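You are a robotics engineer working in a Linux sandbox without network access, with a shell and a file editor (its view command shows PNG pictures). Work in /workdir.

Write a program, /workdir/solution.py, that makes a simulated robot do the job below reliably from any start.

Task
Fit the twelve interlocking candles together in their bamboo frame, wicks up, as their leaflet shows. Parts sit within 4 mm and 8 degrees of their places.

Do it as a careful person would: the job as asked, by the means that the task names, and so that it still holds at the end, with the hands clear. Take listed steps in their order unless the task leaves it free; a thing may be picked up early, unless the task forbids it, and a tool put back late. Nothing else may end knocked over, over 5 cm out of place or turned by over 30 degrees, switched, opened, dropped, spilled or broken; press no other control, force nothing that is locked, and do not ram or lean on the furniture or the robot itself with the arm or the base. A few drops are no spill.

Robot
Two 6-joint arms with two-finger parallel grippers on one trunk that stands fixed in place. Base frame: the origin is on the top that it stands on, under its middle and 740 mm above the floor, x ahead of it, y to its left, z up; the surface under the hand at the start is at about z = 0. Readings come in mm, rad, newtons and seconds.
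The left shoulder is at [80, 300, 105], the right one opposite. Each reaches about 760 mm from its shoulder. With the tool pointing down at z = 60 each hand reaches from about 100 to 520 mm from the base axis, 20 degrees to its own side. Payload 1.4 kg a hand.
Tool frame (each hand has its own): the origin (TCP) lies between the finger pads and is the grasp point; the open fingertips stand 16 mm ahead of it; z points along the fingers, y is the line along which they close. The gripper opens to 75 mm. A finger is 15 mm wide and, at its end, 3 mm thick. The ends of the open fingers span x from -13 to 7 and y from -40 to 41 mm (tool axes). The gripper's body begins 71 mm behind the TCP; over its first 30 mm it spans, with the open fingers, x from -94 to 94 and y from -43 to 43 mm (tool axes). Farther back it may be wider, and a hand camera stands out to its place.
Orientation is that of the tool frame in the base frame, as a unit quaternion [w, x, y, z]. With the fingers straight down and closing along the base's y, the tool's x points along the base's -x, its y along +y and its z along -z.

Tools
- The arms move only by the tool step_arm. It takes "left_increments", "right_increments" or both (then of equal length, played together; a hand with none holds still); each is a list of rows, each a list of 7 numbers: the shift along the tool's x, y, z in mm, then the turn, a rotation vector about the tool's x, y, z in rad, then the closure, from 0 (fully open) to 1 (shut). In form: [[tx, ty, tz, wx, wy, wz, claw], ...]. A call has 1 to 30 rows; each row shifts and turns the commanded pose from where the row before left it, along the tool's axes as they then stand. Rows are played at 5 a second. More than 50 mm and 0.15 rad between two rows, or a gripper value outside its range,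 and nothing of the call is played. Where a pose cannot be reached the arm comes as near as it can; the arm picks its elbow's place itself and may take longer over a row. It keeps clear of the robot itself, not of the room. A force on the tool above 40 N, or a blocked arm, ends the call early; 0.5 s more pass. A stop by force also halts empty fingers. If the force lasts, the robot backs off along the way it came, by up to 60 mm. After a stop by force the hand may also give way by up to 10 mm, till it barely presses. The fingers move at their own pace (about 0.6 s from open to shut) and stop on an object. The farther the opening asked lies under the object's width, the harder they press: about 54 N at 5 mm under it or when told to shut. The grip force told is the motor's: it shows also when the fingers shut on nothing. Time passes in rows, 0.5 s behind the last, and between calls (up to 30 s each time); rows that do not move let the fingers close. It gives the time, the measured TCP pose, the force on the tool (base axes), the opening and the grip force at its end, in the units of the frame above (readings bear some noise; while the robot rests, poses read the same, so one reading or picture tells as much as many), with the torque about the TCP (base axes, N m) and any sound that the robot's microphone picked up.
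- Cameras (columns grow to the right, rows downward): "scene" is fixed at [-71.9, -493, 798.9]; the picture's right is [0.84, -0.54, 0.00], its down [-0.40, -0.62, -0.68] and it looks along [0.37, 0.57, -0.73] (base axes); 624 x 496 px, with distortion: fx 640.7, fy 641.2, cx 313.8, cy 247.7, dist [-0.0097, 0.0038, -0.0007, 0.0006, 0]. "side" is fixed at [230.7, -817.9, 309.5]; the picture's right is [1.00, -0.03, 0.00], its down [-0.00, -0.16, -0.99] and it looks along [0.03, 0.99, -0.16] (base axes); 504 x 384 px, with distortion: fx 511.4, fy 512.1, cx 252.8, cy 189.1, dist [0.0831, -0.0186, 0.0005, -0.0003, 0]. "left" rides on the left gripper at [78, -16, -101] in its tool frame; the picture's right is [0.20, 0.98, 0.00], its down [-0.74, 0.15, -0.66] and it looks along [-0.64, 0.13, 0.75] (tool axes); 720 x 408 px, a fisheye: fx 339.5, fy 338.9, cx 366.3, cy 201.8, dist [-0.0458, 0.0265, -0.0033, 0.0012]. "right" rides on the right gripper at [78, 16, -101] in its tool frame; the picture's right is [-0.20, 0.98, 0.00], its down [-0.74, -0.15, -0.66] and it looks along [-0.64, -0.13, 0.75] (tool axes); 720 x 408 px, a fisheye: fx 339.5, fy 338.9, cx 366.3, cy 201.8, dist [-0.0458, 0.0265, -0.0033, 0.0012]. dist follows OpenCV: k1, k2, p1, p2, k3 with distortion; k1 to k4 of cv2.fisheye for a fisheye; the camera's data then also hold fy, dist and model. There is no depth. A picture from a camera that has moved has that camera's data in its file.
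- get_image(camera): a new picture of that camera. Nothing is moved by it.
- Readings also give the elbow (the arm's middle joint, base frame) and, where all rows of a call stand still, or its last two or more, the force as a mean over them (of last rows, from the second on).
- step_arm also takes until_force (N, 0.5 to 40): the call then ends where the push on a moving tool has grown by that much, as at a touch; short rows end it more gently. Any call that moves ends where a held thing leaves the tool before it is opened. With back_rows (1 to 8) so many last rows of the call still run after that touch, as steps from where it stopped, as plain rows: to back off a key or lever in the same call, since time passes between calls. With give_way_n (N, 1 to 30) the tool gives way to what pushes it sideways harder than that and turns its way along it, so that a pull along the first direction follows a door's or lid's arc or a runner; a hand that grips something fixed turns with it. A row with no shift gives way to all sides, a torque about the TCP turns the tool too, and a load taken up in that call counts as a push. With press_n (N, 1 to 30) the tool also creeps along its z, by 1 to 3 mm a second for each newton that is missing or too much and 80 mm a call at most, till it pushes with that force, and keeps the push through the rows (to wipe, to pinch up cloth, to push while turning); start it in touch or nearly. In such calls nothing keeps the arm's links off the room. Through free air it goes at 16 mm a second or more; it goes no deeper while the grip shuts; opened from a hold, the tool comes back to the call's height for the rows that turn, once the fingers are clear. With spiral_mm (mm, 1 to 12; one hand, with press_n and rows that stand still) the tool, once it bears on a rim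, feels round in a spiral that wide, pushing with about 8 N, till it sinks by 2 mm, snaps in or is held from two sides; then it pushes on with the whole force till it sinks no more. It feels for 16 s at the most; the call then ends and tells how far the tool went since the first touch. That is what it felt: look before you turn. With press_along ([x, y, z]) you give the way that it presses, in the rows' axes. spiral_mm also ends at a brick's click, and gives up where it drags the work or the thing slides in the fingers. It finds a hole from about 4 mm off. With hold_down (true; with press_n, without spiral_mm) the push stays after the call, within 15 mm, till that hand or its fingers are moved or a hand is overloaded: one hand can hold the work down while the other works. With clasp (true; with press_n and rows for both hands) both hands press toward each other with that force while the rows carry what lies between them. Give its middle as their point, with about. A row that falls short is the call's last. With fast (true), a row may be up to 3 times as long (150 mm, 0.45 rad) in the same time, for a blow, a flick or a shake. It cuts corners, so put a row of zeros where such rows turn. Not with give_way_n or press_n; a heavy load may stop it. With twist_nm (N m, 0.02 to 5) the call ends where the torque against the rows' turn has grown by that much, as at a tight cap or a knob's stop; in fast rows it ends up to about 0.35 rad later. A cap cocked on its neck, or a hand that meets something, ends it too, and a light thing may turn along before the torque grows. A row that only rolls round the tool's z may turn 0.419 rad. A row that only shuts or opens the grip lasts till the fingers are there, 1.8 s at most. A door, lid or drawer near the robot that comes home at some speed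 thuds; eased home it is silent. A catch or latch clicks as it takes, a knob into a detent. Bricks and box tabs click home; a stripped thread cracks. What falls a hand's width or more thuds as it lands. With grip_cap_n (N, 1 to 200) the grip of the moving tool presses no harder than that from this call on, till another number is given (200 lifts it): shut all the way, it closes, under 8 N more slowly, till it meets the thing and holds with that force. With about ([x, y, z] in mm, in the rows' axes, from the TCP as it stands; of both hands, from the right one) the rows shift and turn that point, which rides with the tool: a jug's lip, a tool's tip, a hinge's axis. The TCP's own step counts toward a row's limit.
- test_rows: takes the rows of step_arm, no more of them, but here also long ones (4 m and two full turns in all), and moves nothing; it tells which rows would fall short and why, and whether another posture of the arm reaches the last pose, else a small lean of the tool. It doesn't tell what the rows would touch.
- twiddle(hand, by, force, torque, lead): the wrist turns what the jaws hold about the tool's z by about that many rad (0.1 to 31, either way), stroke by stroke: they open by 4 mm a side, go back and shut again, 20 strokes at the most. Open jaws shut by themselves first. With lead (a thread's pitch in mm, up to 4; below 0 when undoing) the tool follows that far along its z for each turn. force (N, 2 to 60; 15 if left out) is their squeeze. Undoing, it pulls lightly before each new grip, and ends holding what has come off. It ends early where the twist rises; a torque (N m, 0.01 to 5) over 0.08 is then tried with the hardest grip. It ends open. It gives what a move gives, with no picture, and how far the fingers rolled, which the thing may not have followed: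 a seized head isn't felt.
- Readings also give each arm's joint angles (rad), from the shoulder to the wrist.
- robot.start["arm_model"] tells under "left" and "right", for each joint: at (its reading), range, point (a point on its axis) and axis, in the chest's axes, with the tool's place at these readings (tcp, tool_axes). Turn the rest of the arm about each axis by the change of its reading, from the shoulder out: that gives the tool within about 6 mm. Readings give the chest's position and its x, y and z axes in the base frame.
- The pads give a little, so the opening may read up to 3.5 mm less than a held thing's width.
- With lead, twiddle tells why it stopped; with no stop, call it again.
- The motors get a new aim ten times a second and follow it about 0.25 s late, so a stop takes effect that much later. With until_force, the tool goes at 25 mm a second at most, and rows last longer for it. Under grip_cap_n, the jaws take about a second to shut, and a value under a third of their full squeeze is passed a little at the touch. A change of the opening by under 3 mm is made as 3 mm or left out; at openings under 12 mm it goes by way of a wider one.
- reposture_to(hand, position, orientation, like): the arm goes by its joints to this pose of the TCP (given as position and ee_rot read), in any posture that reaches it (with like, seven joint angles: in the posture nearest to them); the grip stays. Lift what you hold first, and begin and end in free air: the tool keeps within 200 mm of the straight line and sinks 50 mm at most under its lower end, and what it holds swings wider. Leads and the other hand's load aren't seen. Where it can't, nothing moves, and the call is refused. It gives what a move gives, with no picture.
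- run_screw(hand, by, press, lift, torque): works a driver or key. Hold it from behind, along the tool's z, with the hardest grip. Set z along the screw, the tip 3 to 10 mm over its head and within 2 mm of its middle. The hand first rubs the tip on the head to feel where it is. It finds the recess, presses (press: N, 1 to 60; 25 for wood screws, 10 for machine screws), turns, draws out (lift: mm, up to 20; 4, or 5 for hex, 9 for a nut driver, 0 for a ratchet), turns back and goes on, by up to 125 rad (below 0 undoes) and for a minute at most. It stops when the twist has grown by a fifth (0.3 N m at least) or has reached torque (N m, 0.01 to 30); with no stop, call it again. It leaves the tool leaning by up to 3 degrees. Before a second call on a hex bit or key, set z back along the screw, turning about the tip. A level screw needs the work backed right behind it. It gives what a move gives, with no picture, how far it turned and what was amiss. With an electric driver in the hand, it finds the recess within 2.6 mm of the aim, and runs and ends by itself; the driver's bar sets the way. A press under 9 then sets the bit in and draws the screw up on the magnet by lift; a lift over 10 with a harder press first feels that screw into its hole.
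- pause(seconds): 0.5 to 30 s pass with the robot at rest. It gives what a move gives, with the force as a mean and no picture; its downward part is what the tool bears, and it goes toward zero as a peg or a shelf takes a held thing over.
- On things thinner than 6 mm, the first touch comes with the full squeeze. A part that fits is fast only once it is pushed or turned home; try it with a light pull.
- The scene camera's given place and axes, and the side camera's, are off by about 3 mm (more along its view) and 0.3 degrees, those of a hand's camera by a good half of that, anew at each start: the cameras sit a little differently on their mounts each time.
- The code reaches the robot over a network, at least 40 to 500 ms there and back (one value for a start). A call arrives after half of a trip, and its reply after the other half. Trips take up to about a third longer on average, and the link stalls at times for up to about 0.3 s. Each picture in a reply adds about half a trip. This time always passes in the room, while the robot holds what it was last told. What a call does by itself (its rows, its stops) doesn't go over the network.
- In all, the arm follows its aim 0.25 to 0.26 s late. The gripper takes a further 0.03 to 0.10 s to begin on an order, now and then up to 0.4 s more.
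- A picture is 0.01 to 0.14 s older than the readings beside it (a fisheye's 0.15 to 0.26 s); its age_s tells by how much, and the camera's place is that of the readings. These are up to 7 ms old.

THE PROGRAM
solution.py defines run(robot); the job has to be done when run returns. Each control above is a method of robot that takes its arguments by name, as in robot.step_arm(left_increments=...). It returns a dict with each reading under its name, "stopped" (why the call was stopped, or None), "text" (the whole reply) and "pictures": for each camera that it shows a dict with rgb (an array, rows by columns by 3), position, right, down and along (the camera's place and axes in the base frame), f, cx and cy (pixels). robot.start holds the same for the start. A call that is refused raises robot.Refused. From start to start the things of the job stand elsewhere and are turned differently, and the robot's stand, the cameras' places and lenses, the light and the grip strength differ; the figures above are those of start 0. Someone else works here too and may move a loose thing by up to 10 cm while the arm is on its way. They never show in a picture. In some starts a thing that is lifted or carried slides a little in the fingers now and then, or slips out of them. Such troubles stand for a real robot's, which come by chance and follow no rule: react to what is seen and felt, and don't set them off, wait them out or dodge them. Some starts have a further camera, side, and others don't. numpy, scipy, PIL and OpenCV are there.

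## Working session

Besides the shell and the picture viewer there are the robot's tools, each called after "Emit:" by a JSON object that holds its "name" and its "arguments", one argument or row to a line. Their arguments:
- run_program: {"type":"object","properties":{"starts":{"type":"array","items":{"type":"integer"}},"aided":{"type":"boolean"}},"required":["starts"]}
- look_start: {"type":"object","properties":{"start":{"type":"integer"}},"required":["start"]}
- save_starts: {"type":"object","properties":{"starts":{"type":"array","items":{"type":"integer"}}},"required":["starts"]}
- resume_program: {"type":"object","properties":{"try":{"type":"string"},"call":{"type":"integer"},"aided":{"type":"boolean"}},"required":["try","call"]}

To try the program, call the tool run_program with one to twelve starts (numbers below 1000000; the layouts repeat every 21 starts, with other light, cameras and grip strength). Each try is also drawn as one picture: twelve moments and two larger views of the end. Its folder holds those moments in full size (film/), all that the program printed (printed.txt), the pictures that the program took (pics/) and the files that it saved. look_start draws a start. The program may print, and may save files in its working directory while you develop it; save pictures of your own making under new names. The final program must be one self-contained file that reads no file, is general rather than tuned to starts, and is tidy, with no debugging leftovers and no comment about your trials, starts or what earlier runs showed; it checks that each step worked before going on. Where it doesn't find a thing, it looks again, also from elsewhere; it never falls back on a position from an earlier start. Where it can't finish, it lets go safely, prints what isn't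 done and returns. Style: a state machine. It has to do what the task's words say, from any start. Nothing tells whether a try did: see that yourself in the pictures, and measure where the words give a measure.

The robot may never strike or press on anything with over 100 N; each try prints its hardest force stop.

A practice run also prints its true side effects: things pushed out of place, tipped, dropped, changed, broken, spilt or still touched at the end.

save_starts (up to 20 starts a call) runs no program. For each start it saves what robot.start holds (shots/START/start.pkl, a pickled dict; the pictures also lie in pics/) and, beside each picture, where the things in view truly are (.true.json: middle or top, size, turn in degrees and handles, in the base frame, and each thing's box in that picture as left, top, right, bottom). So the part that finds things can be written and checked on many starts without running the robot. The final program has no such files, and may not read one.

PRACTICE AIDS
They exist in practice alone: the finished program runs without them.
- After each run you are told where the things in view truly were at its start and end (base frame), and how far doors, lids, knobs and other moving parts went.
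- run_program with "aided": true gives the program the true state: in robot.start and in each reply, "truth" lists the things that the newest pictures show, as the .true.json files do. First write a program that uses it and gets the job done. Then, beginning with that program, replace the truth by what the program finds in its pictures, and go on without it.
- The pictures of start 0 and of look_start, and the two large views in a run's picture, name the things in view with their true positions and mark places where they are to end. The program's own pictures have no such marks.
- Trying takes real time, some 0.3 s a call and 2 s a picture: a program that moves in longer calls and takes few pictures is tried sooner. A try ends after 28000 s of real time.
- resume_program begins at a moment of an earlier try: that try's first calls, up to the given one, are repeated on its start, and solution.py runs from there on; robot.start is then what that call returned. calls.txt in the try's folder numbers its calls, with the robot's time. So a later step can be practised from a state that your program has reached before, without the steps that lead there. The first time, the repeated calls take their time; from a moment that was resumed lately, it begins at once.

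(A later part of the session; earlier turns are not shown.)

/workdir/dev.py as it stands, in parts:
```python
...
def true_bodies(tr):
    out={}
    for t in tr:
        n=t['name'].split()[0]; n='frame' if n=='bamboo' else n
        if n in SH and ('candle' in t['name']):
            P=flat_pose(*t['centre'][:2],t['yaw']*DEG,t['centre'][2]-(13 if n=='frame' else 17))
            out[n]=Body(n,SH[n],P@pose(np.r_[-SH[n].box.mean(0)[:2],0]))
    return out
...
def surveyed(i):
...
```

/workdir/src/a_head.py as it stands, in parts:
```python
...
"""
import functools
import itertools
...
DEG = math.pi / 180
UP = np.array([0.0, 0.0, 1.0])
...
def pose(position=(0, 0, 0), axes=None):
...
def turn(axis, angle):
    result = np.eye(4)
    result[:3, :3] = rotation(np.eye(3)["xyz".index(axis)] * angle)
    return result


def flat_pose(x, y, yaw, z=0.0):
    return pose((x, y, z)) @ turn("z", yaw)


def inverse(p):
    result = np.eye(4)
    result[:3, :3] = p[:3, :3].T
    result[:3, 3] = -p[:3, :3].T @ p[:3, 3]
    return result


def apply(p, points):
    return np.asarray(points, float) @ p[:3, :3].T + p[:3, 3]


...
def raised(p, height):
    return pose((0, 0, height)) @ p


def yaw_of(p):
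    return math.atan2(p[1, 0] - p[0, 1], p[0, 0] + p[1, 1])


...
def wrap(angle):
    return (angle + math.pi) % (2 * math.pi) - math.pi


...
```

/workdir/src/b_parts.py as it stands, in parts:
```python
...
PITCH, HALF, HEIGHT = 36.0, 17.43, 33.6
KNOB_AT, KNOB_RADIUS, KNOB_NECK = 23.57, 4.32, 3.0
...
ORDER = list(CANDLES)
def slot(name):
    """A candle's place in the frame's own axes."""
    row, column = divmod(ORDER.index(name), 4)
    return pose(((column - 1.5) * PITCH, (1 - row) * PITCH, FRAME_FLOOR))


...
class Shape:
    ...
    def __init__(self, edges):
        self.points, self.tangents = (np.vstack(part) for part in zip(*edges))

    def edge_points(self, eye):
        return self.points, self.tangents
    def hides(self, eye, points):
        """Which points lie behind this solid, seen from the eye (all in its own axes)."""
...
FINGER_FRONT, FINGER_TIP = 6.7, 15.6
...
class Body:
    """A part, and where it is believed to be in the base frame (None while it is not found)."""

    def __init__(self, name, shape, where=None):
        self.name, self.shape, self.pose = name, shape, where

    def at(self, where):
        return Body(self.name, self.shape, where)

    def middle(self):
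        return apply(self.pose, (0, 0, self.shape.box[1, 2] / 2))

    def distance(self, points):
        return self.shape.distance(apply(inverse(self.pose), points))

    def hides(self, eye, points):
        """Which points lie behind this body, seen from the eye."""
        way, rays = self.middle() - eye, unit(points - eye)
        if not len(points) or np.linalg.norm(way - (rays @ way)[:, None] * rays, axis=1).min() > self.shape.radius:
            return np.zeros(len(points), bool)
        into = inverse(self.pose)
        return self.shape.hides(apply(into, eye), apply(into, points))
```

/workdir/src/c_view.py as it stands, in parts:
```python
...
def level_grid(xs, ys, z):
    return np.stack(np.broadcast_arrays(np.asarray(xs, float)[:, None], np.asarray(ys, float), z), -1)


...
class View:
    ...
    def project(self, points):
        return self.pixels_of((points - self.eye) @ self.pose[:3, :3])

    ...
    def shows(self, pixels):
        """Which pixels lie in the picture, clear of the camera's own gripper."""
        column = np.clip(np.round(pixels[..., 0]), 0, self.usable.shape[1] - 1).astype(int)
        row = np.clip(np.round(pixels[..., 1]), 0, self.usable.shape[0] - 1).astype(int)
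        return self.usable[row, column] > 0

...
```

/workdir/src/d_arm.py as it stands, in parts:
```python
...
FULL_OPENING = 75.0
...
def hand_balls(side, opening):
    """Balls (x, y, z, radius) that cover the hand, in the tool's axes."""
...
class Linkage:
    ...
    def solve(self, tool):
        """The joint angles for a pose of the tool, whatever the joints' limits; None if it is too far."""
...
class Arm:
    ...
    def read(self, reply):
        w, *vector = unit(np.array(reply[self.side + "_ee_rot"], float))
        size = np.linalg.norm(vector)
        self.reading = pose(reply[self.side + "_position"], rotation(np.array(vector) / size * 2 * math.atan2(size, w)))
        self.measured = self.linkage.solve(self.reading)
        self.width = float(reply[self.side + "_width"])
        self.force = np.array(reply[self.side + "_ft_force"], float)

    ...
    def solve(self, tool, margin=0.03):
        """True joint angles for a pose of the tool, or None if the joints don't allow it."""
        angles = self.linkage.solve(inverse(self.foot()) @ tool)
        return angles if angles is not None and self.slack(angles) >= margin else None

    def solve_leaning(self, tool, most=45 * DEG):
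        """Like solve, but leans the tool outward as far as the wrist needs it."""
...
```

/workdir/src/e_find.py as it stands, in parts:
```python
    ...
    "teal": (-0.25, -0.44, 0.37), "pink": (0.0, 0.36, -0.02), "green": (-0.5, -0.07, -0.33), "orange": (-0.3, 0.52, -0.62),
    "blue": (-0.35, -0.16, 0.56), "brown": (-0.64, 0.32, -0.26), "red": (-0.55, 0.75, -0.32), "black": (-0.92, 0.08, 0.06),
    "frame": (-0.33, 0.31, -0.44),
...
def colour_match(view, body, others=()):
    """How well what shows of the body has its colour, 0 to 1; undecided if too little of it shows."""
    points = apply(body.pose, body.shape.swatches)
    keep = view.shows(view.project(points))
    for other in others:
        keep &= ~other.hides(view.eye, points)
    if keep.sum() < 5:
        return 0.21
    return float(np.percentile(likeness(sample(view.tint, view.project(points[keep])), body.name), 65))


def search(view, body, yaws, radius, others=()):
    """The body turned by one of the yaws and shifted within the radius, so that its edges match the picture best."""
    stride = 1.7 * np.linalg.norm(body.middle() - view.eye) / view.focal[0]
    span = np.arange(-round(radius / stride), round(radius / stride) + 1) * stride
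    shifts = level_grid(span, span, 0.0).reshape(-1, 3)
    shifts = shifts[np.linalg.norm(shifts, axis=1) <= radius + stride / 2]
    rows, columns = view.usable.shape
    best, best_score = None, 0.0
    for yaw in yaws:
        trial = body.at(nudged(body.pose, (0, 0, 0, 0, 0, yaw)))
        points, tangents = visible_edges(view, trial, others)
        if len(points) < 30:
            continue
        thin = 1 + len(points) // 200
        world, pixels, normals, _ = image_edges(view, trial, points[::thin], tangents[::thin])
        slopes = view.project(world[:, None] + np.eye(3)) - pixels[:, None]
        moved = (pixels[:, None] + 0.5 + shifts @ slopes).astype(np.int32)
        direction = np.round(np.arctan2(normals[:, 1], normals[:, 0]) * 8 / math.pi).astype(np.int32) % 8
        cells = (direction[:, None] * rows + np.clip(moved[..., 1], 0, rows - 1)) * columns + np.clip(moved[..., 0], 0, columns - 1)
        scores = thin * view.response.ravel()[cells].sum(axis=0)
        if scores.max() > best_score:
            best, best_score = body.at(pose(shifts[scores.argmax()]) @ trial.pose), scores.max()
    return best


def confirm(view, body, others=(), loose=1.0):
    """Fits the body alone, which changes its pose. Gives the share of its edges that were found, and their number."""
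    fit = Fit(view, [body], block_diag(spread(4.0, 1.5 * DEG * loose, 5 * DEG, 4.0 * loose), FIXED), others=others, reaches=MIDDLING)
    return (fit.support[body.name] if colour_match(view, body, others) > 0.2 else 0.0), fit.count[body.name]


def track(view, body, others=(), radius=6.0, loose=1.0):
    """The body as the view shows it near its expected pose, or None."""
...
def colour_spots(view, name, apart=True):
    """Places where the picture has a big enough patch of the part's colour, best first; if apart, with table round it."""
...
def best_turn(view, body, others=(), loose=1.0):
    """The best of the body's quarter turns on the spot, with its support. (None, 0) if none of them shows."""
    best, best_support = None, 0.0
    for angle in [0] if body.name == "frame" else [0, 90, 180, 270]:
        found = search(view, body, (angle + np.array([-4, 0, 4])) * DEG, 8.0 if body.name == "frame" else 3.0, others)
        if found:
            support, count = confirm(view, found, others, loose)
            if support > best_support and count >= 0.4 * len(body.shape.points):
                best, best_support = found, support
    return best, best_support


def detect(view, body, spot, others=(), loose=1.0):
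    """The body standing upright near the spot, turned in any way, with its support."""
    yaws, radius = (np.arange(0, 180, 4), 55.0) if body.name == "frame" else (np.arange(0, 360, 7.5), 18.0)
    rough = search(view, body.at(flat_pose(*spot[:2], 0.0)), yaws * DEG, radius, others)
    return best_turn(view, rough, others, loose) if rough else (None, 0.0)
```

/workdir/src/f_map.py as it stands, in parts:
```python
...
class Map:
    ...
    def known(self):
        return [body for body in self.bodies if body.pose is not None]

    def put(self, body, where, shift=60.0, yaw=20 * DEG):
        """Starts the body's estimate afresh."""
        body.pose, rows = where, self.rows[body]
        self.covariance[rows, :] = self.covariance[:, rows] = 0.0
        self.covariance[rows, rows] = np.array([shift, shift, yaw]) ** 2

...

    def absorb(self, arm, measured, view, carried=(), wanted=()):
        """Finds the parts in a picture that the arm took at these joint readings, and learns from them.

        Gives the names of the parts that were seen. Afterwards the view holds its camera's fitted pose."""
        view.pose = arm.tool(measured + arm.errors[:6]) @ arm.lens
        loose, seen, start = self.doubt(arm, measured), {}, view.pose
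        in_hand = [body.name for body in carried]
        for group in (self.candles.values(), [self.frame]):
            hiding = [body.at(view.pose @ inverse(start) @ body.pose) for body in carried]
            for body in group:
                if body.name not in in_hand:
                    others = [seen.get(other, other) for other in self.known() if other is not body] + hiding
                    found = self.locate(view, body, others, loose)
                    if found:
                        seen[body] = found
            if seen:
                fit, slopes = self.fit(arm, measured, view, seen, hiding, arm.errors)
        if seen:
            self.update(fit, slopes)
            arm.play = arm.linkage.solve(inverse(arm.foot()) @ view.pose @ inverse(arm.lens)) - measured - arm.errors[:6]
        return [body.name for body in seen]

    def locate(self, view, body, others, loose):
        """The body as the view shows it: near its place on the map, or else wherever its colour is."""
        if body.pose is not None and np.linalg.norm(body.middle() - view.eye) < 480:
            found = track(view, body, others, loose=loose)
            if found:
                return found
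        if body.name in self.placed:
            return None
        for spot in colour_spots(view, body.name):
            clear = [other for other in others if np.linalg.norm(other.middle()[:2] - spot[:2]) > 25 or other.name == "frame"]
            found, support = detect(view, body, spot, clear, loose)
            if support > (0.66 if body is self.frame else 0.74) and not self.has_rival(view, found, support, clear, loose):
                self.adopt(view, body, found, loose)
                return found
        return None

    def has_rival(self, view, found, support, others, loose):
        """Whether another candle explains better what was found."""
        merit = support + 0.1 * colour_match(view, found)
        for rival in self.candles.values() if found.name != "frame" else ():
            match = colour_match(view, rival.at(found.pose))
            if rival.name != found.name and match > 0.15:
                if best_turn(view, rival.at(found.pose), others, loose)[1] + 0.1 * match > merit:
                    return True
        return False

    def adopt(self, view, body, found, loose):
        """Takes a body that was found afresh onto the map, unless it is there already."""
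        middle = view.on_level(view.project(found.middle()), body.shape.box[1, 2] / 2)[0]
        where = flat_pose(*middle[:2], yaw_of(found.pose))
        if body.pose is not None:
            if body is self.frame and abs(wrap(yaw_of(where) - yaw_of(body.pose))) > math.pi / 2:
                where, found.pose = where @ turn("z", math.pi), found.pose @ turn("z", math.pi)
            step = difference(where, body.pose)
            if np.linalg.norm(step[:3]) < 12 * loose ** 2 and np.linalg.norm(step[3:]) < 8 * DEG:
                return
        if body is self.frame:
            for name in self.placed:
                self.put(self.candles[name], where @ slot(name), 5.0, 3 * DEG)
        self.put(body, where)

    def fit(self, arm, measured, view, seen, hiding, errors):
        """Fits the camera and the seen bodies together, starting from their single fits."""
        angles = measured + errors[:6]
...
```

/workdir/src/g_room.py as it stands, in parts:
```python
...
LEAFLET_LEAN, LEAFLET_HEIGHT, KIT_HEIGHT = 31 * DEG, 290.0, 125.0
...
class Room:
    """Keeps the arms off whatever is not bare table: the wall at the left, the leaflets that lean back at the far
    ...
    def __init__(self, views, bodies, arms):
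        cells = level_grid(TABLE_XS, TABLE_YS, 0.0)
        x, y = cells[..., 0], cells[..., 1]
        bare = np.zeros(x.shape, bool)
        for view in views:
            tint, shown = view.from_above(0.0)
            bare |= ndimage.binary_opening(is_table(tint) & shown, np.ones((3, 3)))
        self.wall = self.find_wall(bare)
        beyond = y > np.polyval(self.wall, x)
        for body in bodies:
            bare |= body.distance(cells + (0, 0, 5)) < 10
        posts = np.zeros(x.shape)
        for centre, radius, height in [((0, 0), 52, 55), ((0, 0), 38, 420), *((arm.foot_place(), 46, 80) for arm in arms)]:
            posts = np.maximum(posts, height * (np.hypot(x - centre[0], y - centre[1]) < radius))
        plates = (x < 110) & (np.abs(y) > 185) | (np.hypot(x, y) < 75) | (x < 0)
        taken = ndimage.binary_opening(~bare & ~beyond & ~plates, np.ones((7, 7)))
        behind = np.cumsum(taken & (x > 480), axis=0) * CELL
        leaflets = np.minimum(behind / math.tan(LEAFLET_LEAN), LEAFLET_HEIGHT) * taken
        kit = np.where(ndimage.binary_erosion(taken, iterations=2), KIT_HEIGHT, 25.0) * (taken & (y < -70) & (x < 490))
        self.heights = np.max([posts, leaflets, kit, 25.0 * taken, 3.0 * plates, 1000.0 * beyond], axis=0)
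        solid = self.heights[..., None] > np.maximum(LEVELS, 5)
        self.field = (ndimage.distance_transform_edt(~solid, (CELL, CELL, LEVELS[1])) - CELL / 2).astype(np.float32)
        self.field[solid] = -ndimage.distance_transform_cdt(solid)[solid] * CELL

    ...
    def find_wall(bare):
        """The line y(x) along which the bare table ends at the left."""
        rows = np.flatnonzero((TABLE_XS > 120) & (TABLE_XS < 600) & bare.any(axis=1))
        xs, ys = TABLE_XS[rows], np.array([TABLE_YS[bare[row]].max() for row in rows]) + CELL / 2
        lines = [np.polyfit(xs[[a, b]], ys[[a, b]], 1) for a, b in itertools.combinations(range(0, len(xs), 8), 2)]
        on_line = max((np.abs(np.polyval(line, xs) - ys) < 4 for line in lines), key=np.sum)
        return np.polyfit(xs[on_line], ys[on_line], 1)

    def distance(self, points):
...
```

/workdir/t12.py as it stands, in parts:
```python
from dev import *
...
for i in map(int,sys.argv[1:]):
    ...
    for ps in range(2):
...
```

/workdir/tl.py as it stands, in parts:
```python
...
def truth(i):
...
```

View /workdir/v/a.png

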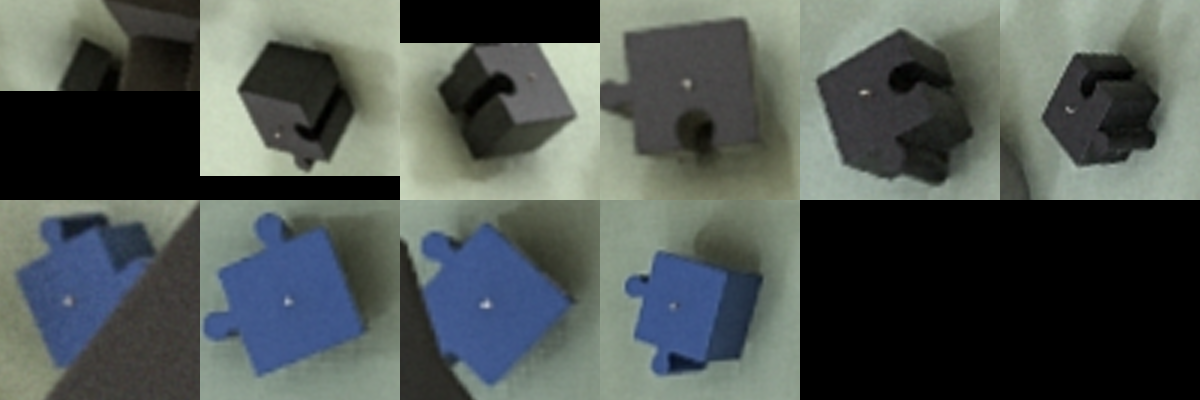

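```bash
cd /workdir && python3 - <<'EOF'
s=open('src/e_find.py').read()
s=s.replace('"black": (-0.92, 0.08, 0.06)','"black": (-0.82, 0.08, 0.06)').replace("return 0.21","return 0.11").replace("colour_match(view, body, others) > 0.2","colour_match(view, body, others) > 0.1")
s=s.replace('''def search(view''','''def shows_whole(view, body, others=()):
    """Whether enough of the body shows to tell it from others, and its turn: of a candle, the whole top."""
    points = apply(body.pose, body.shape.top)
    keep = view.shows(view.project(points))
    for other in others:
        keep &= ~other.hides(view.eye, points)
    return keep.mean() > (0.5 if body.name == "frame" else 0.94)


def search(view''',1)
s=s.replace("            if support > best_support and count >= 0.4 * len(body.shape.points):","            if support > best_support and count >= 100:")
open('src/e_find.py','w').write(s)
s=open('src/b_parts.py').read()
s=s.replace('''        self.points, self.tangents = (np.vstack(part) for part in zip(*edges))
''','''        self.points, self.tangents = (np.vstack(part) for part in zip(*edges))
        self.top = self.points[self.points[:, 2] > self.points[:, 2].max() - 0.01]
''')
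s=s.replace('''        self.name, self.shape, self.pose = name, shape, where
''','''        self.name, self.shape, self.pose = name, shape, where
        self.told_from = math.inf
''').replace('''(None while it is not found)."""''','''(None while it is not found).

    told_from is the distance from which it was last told from the other parts and from its other turns."""''')
open('src/b_parts.py','w').write(s)
s=open('src/f_map.py').read()
a=s.index('    def locate'); b=s.index('    def adopt')
s=s[:a]+'''    def locate(self, view, body, others, loose):
        """The body as the view shows it: near its place on the map, or else wherever its colour is."""
        if body.pose is not None and np.linalg.norm(body.middle() - view.eye) < 480:
            found = track(view, body, others, loose=loose)
            if found and (body.name in self.placed or body is self.frame or not shows_whole(view, found, others)
                          or np.linalg.norm(body.middle() - view.eye) > 0.8 * body.told_from):
                return found
            if found:
                found, support = best_turn(view, found, others, loose)
                if found and not self.has_rival(view, found, support, others, loose):
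                    return self.adopt(view, body, found, loose)
                body.pose = None
        for spot in colour_spots(view, body.name) if body.name not in self.placed else ():
            clear = [other for other in others if np.linalg.norm(other.middle()[:2] - spot[:2]) > 25 or other.name == "frame"]
            found, support = detect(view, body, spot, clear, loose)
            if (support > (0.66 if body is self.frame else 0.74) and shows_whole(view, found, clear)
                    and not self.has_rival(view, found, support, clear, loose)):
                return self.adopt(view, body, found, loose)
        return None

    def has_rival(self, view, found, support, others, loose):
        """Whether another candle explains better what was found."""
        merit = support + 0.1 * colour_match(view, found)
        for rival in self.candles.values() if found.name != "frame" else ():
            match = colour_match(view, rival.at(found.pose))
            if rival.name != found.name and match > 0.1:
                if best_turn(view, rival.at(found.pose), others, loose)[1] + 0.1 * match > merit:
                    return True
        return False

'''+s[b:]
s=s.replace('''        if body.pose is not None:
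            if body is self.frame and''','''        body.told_from = np.linalg.norm(middle - view.eye)
        if body.pose is not None:
            if body is self.frame and''')
s=s.replace('''< 8 * DEG:
                return
''','''< 8 * DEG:
                return found
''').replace('''        self.put(body, where)

''','''        self.put(body, where)
        return found

''').replace(", carried=(), wanted=()):",", carried=()):")
open('src/f_map.py','w').write(s)
s=open('src/g_room.py').read()
s=s.replace('''        self.wall = self.find_wall(bare)
''','''        labels, _ = ndimage.label(bare)
        bare = labels == np.bincount(labels[bare]).argmax()
        self.wall = self.find_wall(bare)
''')
s=s.replace('''        kit = np.where(ndimage.binary_erosion(taken, iterations=2), KIT_HEIGHT, 25.0) * (taken & (y < -70) & (x < 490))
''','''        boards = np.zeros(x.shape, np.uint8)
        for outline in cv2.findContours(np.uint8(taken & (y < -70) & (x < 490)), cv2.RETR_EXTERNAL, cv2.CHAIN_APPROX_SIMPLE)[0]:
            cv2.fillConvexPoly(boards, cv2.convexHull(outline), 1)
        kit = np.where(ndimage.binary_erosion(boards, iterations=2), KIT_HEIGHT, 25.0 * boards)
''')
open('src/g_room.py','w').write(s)
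EOF
cat > src/h_plan.py <<'EOF'


# ---------------------------------------------------------------- grips and ways

GRIP_DEPTH, GRIP_WIDTH, APPROACH_OPENING = 12.0, 2 * HALF, 50.0
PICK_RISE, SLOT_RISE = GRIP_DEPTH + 16.0, HEIGHT + 5.0
TILTS = np.array([0, 8, -8, 16, -16, 24, 32]) * DEG
PARKED = {"left": np.array([0.0, -0.4, 1.95, 1.45, 1.57, 0.0]), "right": np.array([0.15, -0.4, 1.85, 1.45, 1.57, 0.0])}

Plan = collections.namedtuple("Plan", "arm key grip goal into_frame")


def grips(candle):
    """The tool's poses, in the candle's axes, that pinch it by two flat cheeks, just behind any knob on them."""
    result = {}
    for quarter, tilt in itertools.product(range(4), TILTS):
        turned = turn("z", quarter * math.pi / 2)
        knobs = [centre @ turned[:2, :2] for centre in candle.shape.knobs]
        setback = max([2.0] + [KNOB_RADIUS + 2.3 - x for x, y in knobs if abs(y) > HALF])
        corner = (-setback - GRIP_DEPTH * math.tan(max(tilt, 0)), 0, HEIGHT - GRIP_DEPTH + 11.7 * math.sin(max(-tilt, 0)))
        result[quarter, tilt] = turned @ pose(corner) @ turn("x", math.pi) @ turn("y", -tilt) @ pose((-FINGER_FRONT, 0, -FINGER_TIP))
    return result


def ball_gap(first, second):
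    return (np.linalg.norm(first[:, None, :3] - second[:, :3], axis=2) - first[:, 3:] - second[:, 3]).min()


class Planner:
    """Chooses arm, grip and way so that the arm keeps clear of everything."""

    def __init__(self, world, room):
        self.world, self.room = world, room
        self.banned = set()
        self.idle = {}
        self.refresh()

    def refresh(self, present=False):
        """Notes where the arms stand in each other's way: parked, or where they are now."""
        for arm, other in itertools.permutations(self.world.arms):
            self.idle[arm] = other.balls(other.angles() if present else PARKED[other.side], FULL_OPENING)[:40]

    def slack(self, arm, angles, opening, bodies, load=None, margin=2.0):
        """By how many mm the arm, with its load (points in the tool's axes), is clearer than it has to be."""
        balls = arm.balls(angles, opening)
        if load is not None:
            balls = np.vstack([balls, np.c_[apply(arm.tool(angles), load), np.zeros(len(load))]])
        hand = balls[16:]
        gaps = [(self.room.distance(balls[3:, :3]) - balls[3:, 3]).min() - 7, (hand[:, 2] - hand[:, 3]).min() - margin,
                ball_gap(hand, balls[:6]) + 2, ball_gap(balls[:40], self.idle[arm]) - 25]
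        low = hand[hand[:, 2] - hand[:, 3] < 75]
        for body in bodies if len(low) else ():
            if np.abs(low[:, :2] - body.pose[:2, 3]).max(axis=1).min() < body.shape.radius + 60:
                gaps.append((body.distance(low[:, :3]) - low[:, 3]).min() - margin)
        return min(gaps)

    def station(self, arm, tool, rises, opening, bodies):
        """How good it is for the tool to go straight down through these heights over a pose; below 0 if it can't."""
        postures = [arm.solve(raised(tool, rise), 0.06) for rise in rises]
        if any(angles is None for angles in postures):
            return -math.inf
        least = math.inf
        for angles in postures:
            least = min(least, self.slack(arm, angles, opening, bodies))
            if least < 0:
                return least
        return min(least, 12.0) + 25 * min(min(map(arm.slack, postures)) - 0.06, 0.1)

    def release_rise(self, arm, tool, bodies):
        """How far over its seat a candle has to be let go, for the fingers to stay over its neighbours."""
        tips = apply(tool, hand_balls(arm.side, GRIP_WIDTH + 4)[:, :3])
        tips = tips[tips[:, 2] < 80]
        return next((rise for rise in np.arange(0.5, 20, 0.5)
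                     if all(body.distance(tips + rise * UP).min() > 1.2 for body in bodies)), 20.0)

    def picks(self, candle, where):
        """The merit of each way to take the candle at this pose, or to put it there."""
        bodies = [body for body in self.world.known() if body is not candle]
        for arm, (key, grip) in itertools.product(self.world.arms, grips(candle).items()):
            if (candle.name, arm.side, key) not in self.banned:
                yield arm, key, grip, self.pick_merit(arm, key, where @ grip, bodies)

    def pick_merit(self, arm, key, tool, bodies):
        return self.station(arm, tool, (PICK_RISE, 0.0), APPROACH_OPENING, bodies)

    def insertions(self, candle, goal):
        """The merit of each way to bring the candle into its place in the frame."""
        bodies = [body for body in self.world.known() if body is not candle]
        result = {}
        for arm, (key, grip) in itertools.product(self.world.arms, grips(candle).items()):
            merit = self.station(arm, goal @ grip, (SLOT_RISE, GRIP_DEPTH + 14.0), GRIP_WIDTH + 8, bodies)
            if merit >= 0 and (candle.name, arm.side, key) not in self.banned:
                rise = self.release_rise(arm, goal @ grip, bodies)
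                result[arm, key] = merit - 0.15 * rise - 0.2 * abs(key[1]) / DEG
        return result

    def choose(self, candle, active):
        """How to take the candle and where to: into the frame if any grip allows it, else to a better spot."""
        self.refresh()
        goal = self.world.frame.pose @ slot(candle.name)
        insertions = self.insertions(candle, goal)
        picks = [pick for pick in self.picks(candle, candle.pose) if pick[3] >= 0]
        direct = [(merit + insertions[arm, key] + (arm is active), Plan(arm, key, grip, goal, True))
                  for arm, key, grip, merit in picks if (arm, key) in insertions]
        if direct:
            return max(direct, key=lambda option: option[0])[1]
        return self.detour(candle, picks, insertions)

    def free_spots(self, candle):
        """Roomy spots on the table, those on the way from the candle to the frame first."""
        spots = level_grid(np.arange(150, 460, 20), np.arange(-140, 400, 20), HEIGHT / 2).reshape(-1, 3)
        room = np.min([self.room.distance(spots) - 15] + [body.distance(spots) for body in self.world.known() if body is not candle], axis=0)
        way = np.linalg.norm(spots - candle.middle(), axis=1) + np.linalg.norm(spots - self.world.frame.middle(), axis=1)
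        merit = np.where(room > 40, np.minimum(room, 65) - 0.08 * way, -math.inf)
        while merit.max() > -math.inf:
            spot = spots[merit.argmax()]
            merit[np.linalg.norm(spots - spot, axis=1) < 50] = -math.inf
            yield spot

    def detour(self, candle, picks, insertions):
        """A spot to set the candle down on, from which it can be taken again in a better way."""
        bodies = [body for body in self.world.known() if body is not candle]
        picks = sorted(picks, key=lambda pick: 0.2 * abs(pick[1][1]) / DEG - pick[3])[:8]
        seconds, all_grips = sorted(insertions, key=insertions.get, reverse=True)[:8], grips(candle)
        options = []
        for spot in self.free_spots(candle):
            for yaw in np.arange(0, 360, 20) * DEG:
                goal = flat_pose(*spot[:2], yaw)
                onward = None
                for arm, key, grip, merit in picks:
                    down = self.pick_merit(arm, key, goal @ grip, bodies)
                    if down >= 0:
                        if onward is None:
                            merits = [(self.pick_merit(a, k, goal @ all_grips[k], bodies), insertions[a, k]) for a, k in seconds]
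                            onward = max([first + second for first, second in merits if first >= 3], default=-50.0)
                        options.append((merit + down + onward - 0.2 * abs(key[1]) / DEG, Plan(arm, key, grip, goal, False)))
            if sum(merit > 0 for merit, _ in options) >= 12:
                break
        return max(options, key=lambda option: option[0])[1] if options else None

    def way_slack(self, arm, way, opening, bodies, load, margin):
        """The least slack along straight lines between these joint angles."""
        least = math.inf
        for a, b in zip(way, way[1:]):
            travel = np.linalg.norm(arm.balls(a, opening)[:, :3] - arm.balls(b, opening)[:, :3], axis=1).max()
            for angles in np.linspace(a, b, 2 + int(travel / 12)):
                least = min(least, self.slack(arm, angles, opening, bodies, load, margin))
        return least

    def route(self, arm, goal, opening, bodies, load=None):
        """Joint angles that lead up, across and down to the goal; None if no clear way is found."""
        self.refresh(present=True)
        start, options = arm.angles(), []
        floor = min(0.0, *(self.slack(arm, angles, opening, bodies, load) - 1.5 for angles in (start, goal)))
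        for height in (75, 100, 125, 150, 180):
            ends = [self.lifted(arm, angles, height) for angles in (start, goal)]
            upright = min(self.way_slack(arm, end, opening, bodies, load, 2.0) for end in ends)
            if upright >= floor:
                options.append(ends)
                if self.way_slack(arm, [ends[0][-1], ends[1][-1]], opening, bodies, load, 14.0) >= floor + 2:
                    return ends[0][1:] + ends[1][::-1]
        random = np.random.default_rng(0)
        for attempt in range(60 if options else 0):
            first, last = options[attempt % len(options)]
            a, b = first[-1], last[-1]
            drawn_in = np.r_[0, random.uniform(-0.2, 0.4), random.uniform(1.3, 2.0), random.uniform(1.0, 1.45), 0, 0]
            vias = [np.where(drawn_in != 0, drawn_in, a + share * (b - a)) for share in np.sort(random.uniform(0, 1, 2))]
            if self.way_slack(arm, [a, *vias, b], opening, bodies, load, 14.0) >= floor + 2:
                return first[1:] + vias + last[::-1]
        return None

    @staticmethod
    def lifted(arm, angles, height):
        """The joint angles by which the tool rises from a posture to this height, leaning if it has to."""
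        tool, way = arm.tool(angles), [angles]
        rise = height - tool[2, 3]
        for part in np.linspace(0, rise, 2 + int(rise / 20))[1:] if rise > 0 else ():
            higher = arm.solve_leaning(raised(tool, part))
            if higher is not None:
                way.append(higher)
        return way
EOF
sed -i 's/^import functools/import collections\nimport functools/' src/a_head.py
export OMP_NUM_THREADS=1 OPENBLAS_NUM_THREADS=1; (python3 t12.py 0 1 2 3 4 5 > v/o1.txt &  python3 t12.py 6 7 8 9 10 > v/o2.txt; wait); cat v/o1.txt v/o2.txt | grep -v array | awk 'NR%2==0'
cat > t15.py <<'EOF'
from dev import *
import time
for i in map(int,sys.argv[1:]):
    M,V=surveyed(i); R=Room(V,M.known(),M.arms); B=true_bodies(truth(i)); t0=time.time()
    if abs(wrap(yaw_of(M.frame.pose)-yaw_of(B['frame'].pose)))>1.5: M.frame.pose=M.frame.pose@turn('z',np.pi)
    P=Planner(M,R); out=[]; act=None
    for n in ORDER:
        c=M.candles[n]; s=n+':'
        for k in range(4):
            p=P.choose(c,act)
            if p is None: s+='NONE'; break
            act=p.arm; others=[b for b in M.known() if b is not c]
            m=P.pick_merit(p.arm,p.key,c.pose@p.grip,others)
            for A in M.arms: A.measured=PARKED[A.side]-A.errors[:6]
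            q=p.arm.solve(raised(c.pose@p.grip,PICK_RISE)); w1=P.route(p.arm,q,50,M.known())
            p.arm.measured=q-p.arm.errors[:6]; load=apply(inverse(p.grip),c.shape.points[::8])
            w2=P.route(p.arm,p.arm.solve(raised(p.goal@p.grip,SLOT_RISE if p.into_frame else PICK_RISE)),35,others,load)
            s+='%s%d/%d(%d)%s '%(p.arm.side[0],p.key[0],round(p.key[1]/DEG),m,'' if w1 and w2 else 'NOWAY%d%d'%(w1 is None,w2 is None)); c.pose=p.goal
            if p.into_frame: break
        c.pose=M.frame.pose@slot(n); M.placed.append(n); out.append(s)
    print(i,round(time.time()-t0),' '.join(out))
EOF
(python3 t15.py 0 1 2 3 4 5 > v/o1.txt 2>&1 &  python3 t15.py 6 7 8 9 10 > v/o2.txt 2>&1; wait); cat v/o1.txt v/o2.txt
```

```text
0 [6, 5, 3, 5, 6, 6, 6, 7, 5] missing [] gauge -0.7 [ 1. -1.] max err [0.92 0.55] [] 24.8
1 [6, 6, 7, 9, 9, 5, 4, 4, 2] missing [] gauge -0.3 [-6. -2.] max err [1.33 0.57] [] 28.4
2 [8, 4, 3, 6, 7, 4, 8, 8, 7] missing [] gauge 0.5 [-2.  4.] max err [1.71 0.6 ] [] 28.2
3 [7, 7, 3, 5, 7, 5, 5, 6, 5] missing [] gauge -0.5 [ 7. -1.] max err [1.08 0.5 ] [] 28.5
4 [8, 7, 6, 10, 8, 5, 2, 2, 2] missing [] gauge -0.1 [-2. -1.] max err [1.04 0.61] [] 30.4
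5 [9, 7, 6, 8, 8, 5, 3, 3, 3] missing [] gauge 0.2 [-3. -0.] max err [0.99 0.98] [] 27.6
6 [7, 7, 4, 3, 8, 4, 7, 7, 6] missing [] gauge -0.4 [ 2. -1.] max err [1.16 0.71] [] 24.8
7 [10, 6, 3, 6, 6, 7, 4, 5, 4] missing [] gauge -0.2 [ 5. -1.] max err [1.09 0.53] [] 28.0
8 [10, 7, 4, 5, 7, 5, 5, 5, 5] missing [] gauge 0.5 [3. 3.] max err [1.29 0.52] [] 27.2
9 [10, 5, 4, 6, 6, 6, 6, 6, 4] missing [] gauge -0.2 [11. -2.] max err [1.   0.54] [] 27.4
10 [8, 5, 3, 4, 6, 5, 5, 6, 4] missing [] gauge 0.3 [1. 1.] max err [0.92 0.76] [] 27.0
0 2 yellow:l1/8(14)  white:r0/0(14) r2/8(14)  grey:l0/0(14)  purple:r1/8(14)  teal:r1/0(14)  pink:l1/0(14)  green:l0/0(14)  orange:l0/24(12)  blue:r1/8(14)  brown:l1/8(14)  red:l1/8(14)  black:l0/0(4) 
1 2 yellow:l1/0(14)  white:l2/24(14)  grey:l2/8(13)  purple:l1/0(14)  teal:l3/0(14)  pink:l2/0(14)  green:l3/0(14)  orange:l2/8(14)  blue:l0/-8(14) l1/0(14)  brown:l3/0(13)  red:l2/0(14)  black:l2/8(14) 
2 2 yellow:l2/0(14)  white:r3/32(14)  grey:l0/-16(14)  purple:l2/8(14)  teal:l3/32(14)  pink:l2/0(14)  green:l3/16(14)  orange:r3/-8(6) r3/8(14)  blue:r0/32(14)  brown:r0/24(13)  red:l2/0(14)  black:l3/0(14) 
3 3 yellow:l0/0(14)  white:r0/0(14)  grey:l0/0(14)  purple:l0/0(14)  teal:r2/-8(14)  pink:l0/0(14)  green:l2/32(4)NOWAY10 l3/0(14)  orange:l2/0(12)  blue:r2/0(14)  brown:r2/0(14)  red:NONE black:l2/0(14) 
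4 2 yellow:l0/0(14)  white:l3/32(3)  grey:l2/-16(13)  purple:l0/0(14)  teal:l0/0(13)  pink:l2/-8(14)  green:l0/0(14)  orange:l3/0(14)  blue:l0/24(13)  brown:l2/0(14)  red:l0/0(14)  black:l3/0(14) 
5 4 yellow:l2/0(14)  white:l3/32(6)  grey:l0/0(14)  purple:l2/0(14)  teal:l3/16(14)  pink:l3/24(13)  green:l0/0(14)  orange:l3/0(14)  blue:l2/-16(9)  brown:l3/8(14)  red:l2/-16(2)NOWAY11  black:l3/32(8) 
6 2 yellow:l3/0(14)  white:l2/0(13)  grey:l2/8(14)  purple:l2/16(14)  teal:l3/0(14)  pink:l2/0(14)  green:l0/-16(14) l2/0(14)  orange:r0/0(12) r3/24(14)  blue:r0/32(14)  brown:l3/0(14)  red:l3/32(14)  black:l3/0(14) 
7 3 yellow:l3/0(14) l0/24(14)  white:l0/16(14)  grey:l0/32(14)  purple:l0/8(14)  teal:r1/16(14)  pink:l0/16(14)  green:l1/0(12) l0/8(14)  orange:l3/0(14)  blue:l1/-16(4)NOWAY11  brown:l0/16(3)  red:l0/0(14)  black:l0/0(14) 
8 3 yellow:NONE white:l2/32(14)  grey:l2/16(14)  purple:l2/16(14)  teal:l3/16(10)NOWAY01  pink:l3/0(14)  green:l3/-8(14) l3/8(14)  orange:l2/16(14)  blue:l3/0(14)  brown:r3/0(14) l3/0(14)  red:l2/0(14)  black:l2/8(14) 
9 4 yellow:l2/0(14)  white:r0/32(11)  grey:l2/16(14)  purple:r0/16(14)  teal:l3/32(7)NOWAY11  pink:l2/0(14)  green:l2/0(14)  orange:l3/0(14)  blue:l1/-8(14)  brown:l2/16(14)  red:l2/0(14)  black:NONE
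10 2 yellow:l2/0(14)  white:l1/16(13) l2/0(14)  grey:l2/0(14)  purple:r0/16(14)  teal:l3/0(13)  pink:l2/8(14)  green:l2/8(14)  orange:l3/0(14)  blue:l2/24(14)  brown:l3/0(14)  red:NONE black:l3/0(14) 
```

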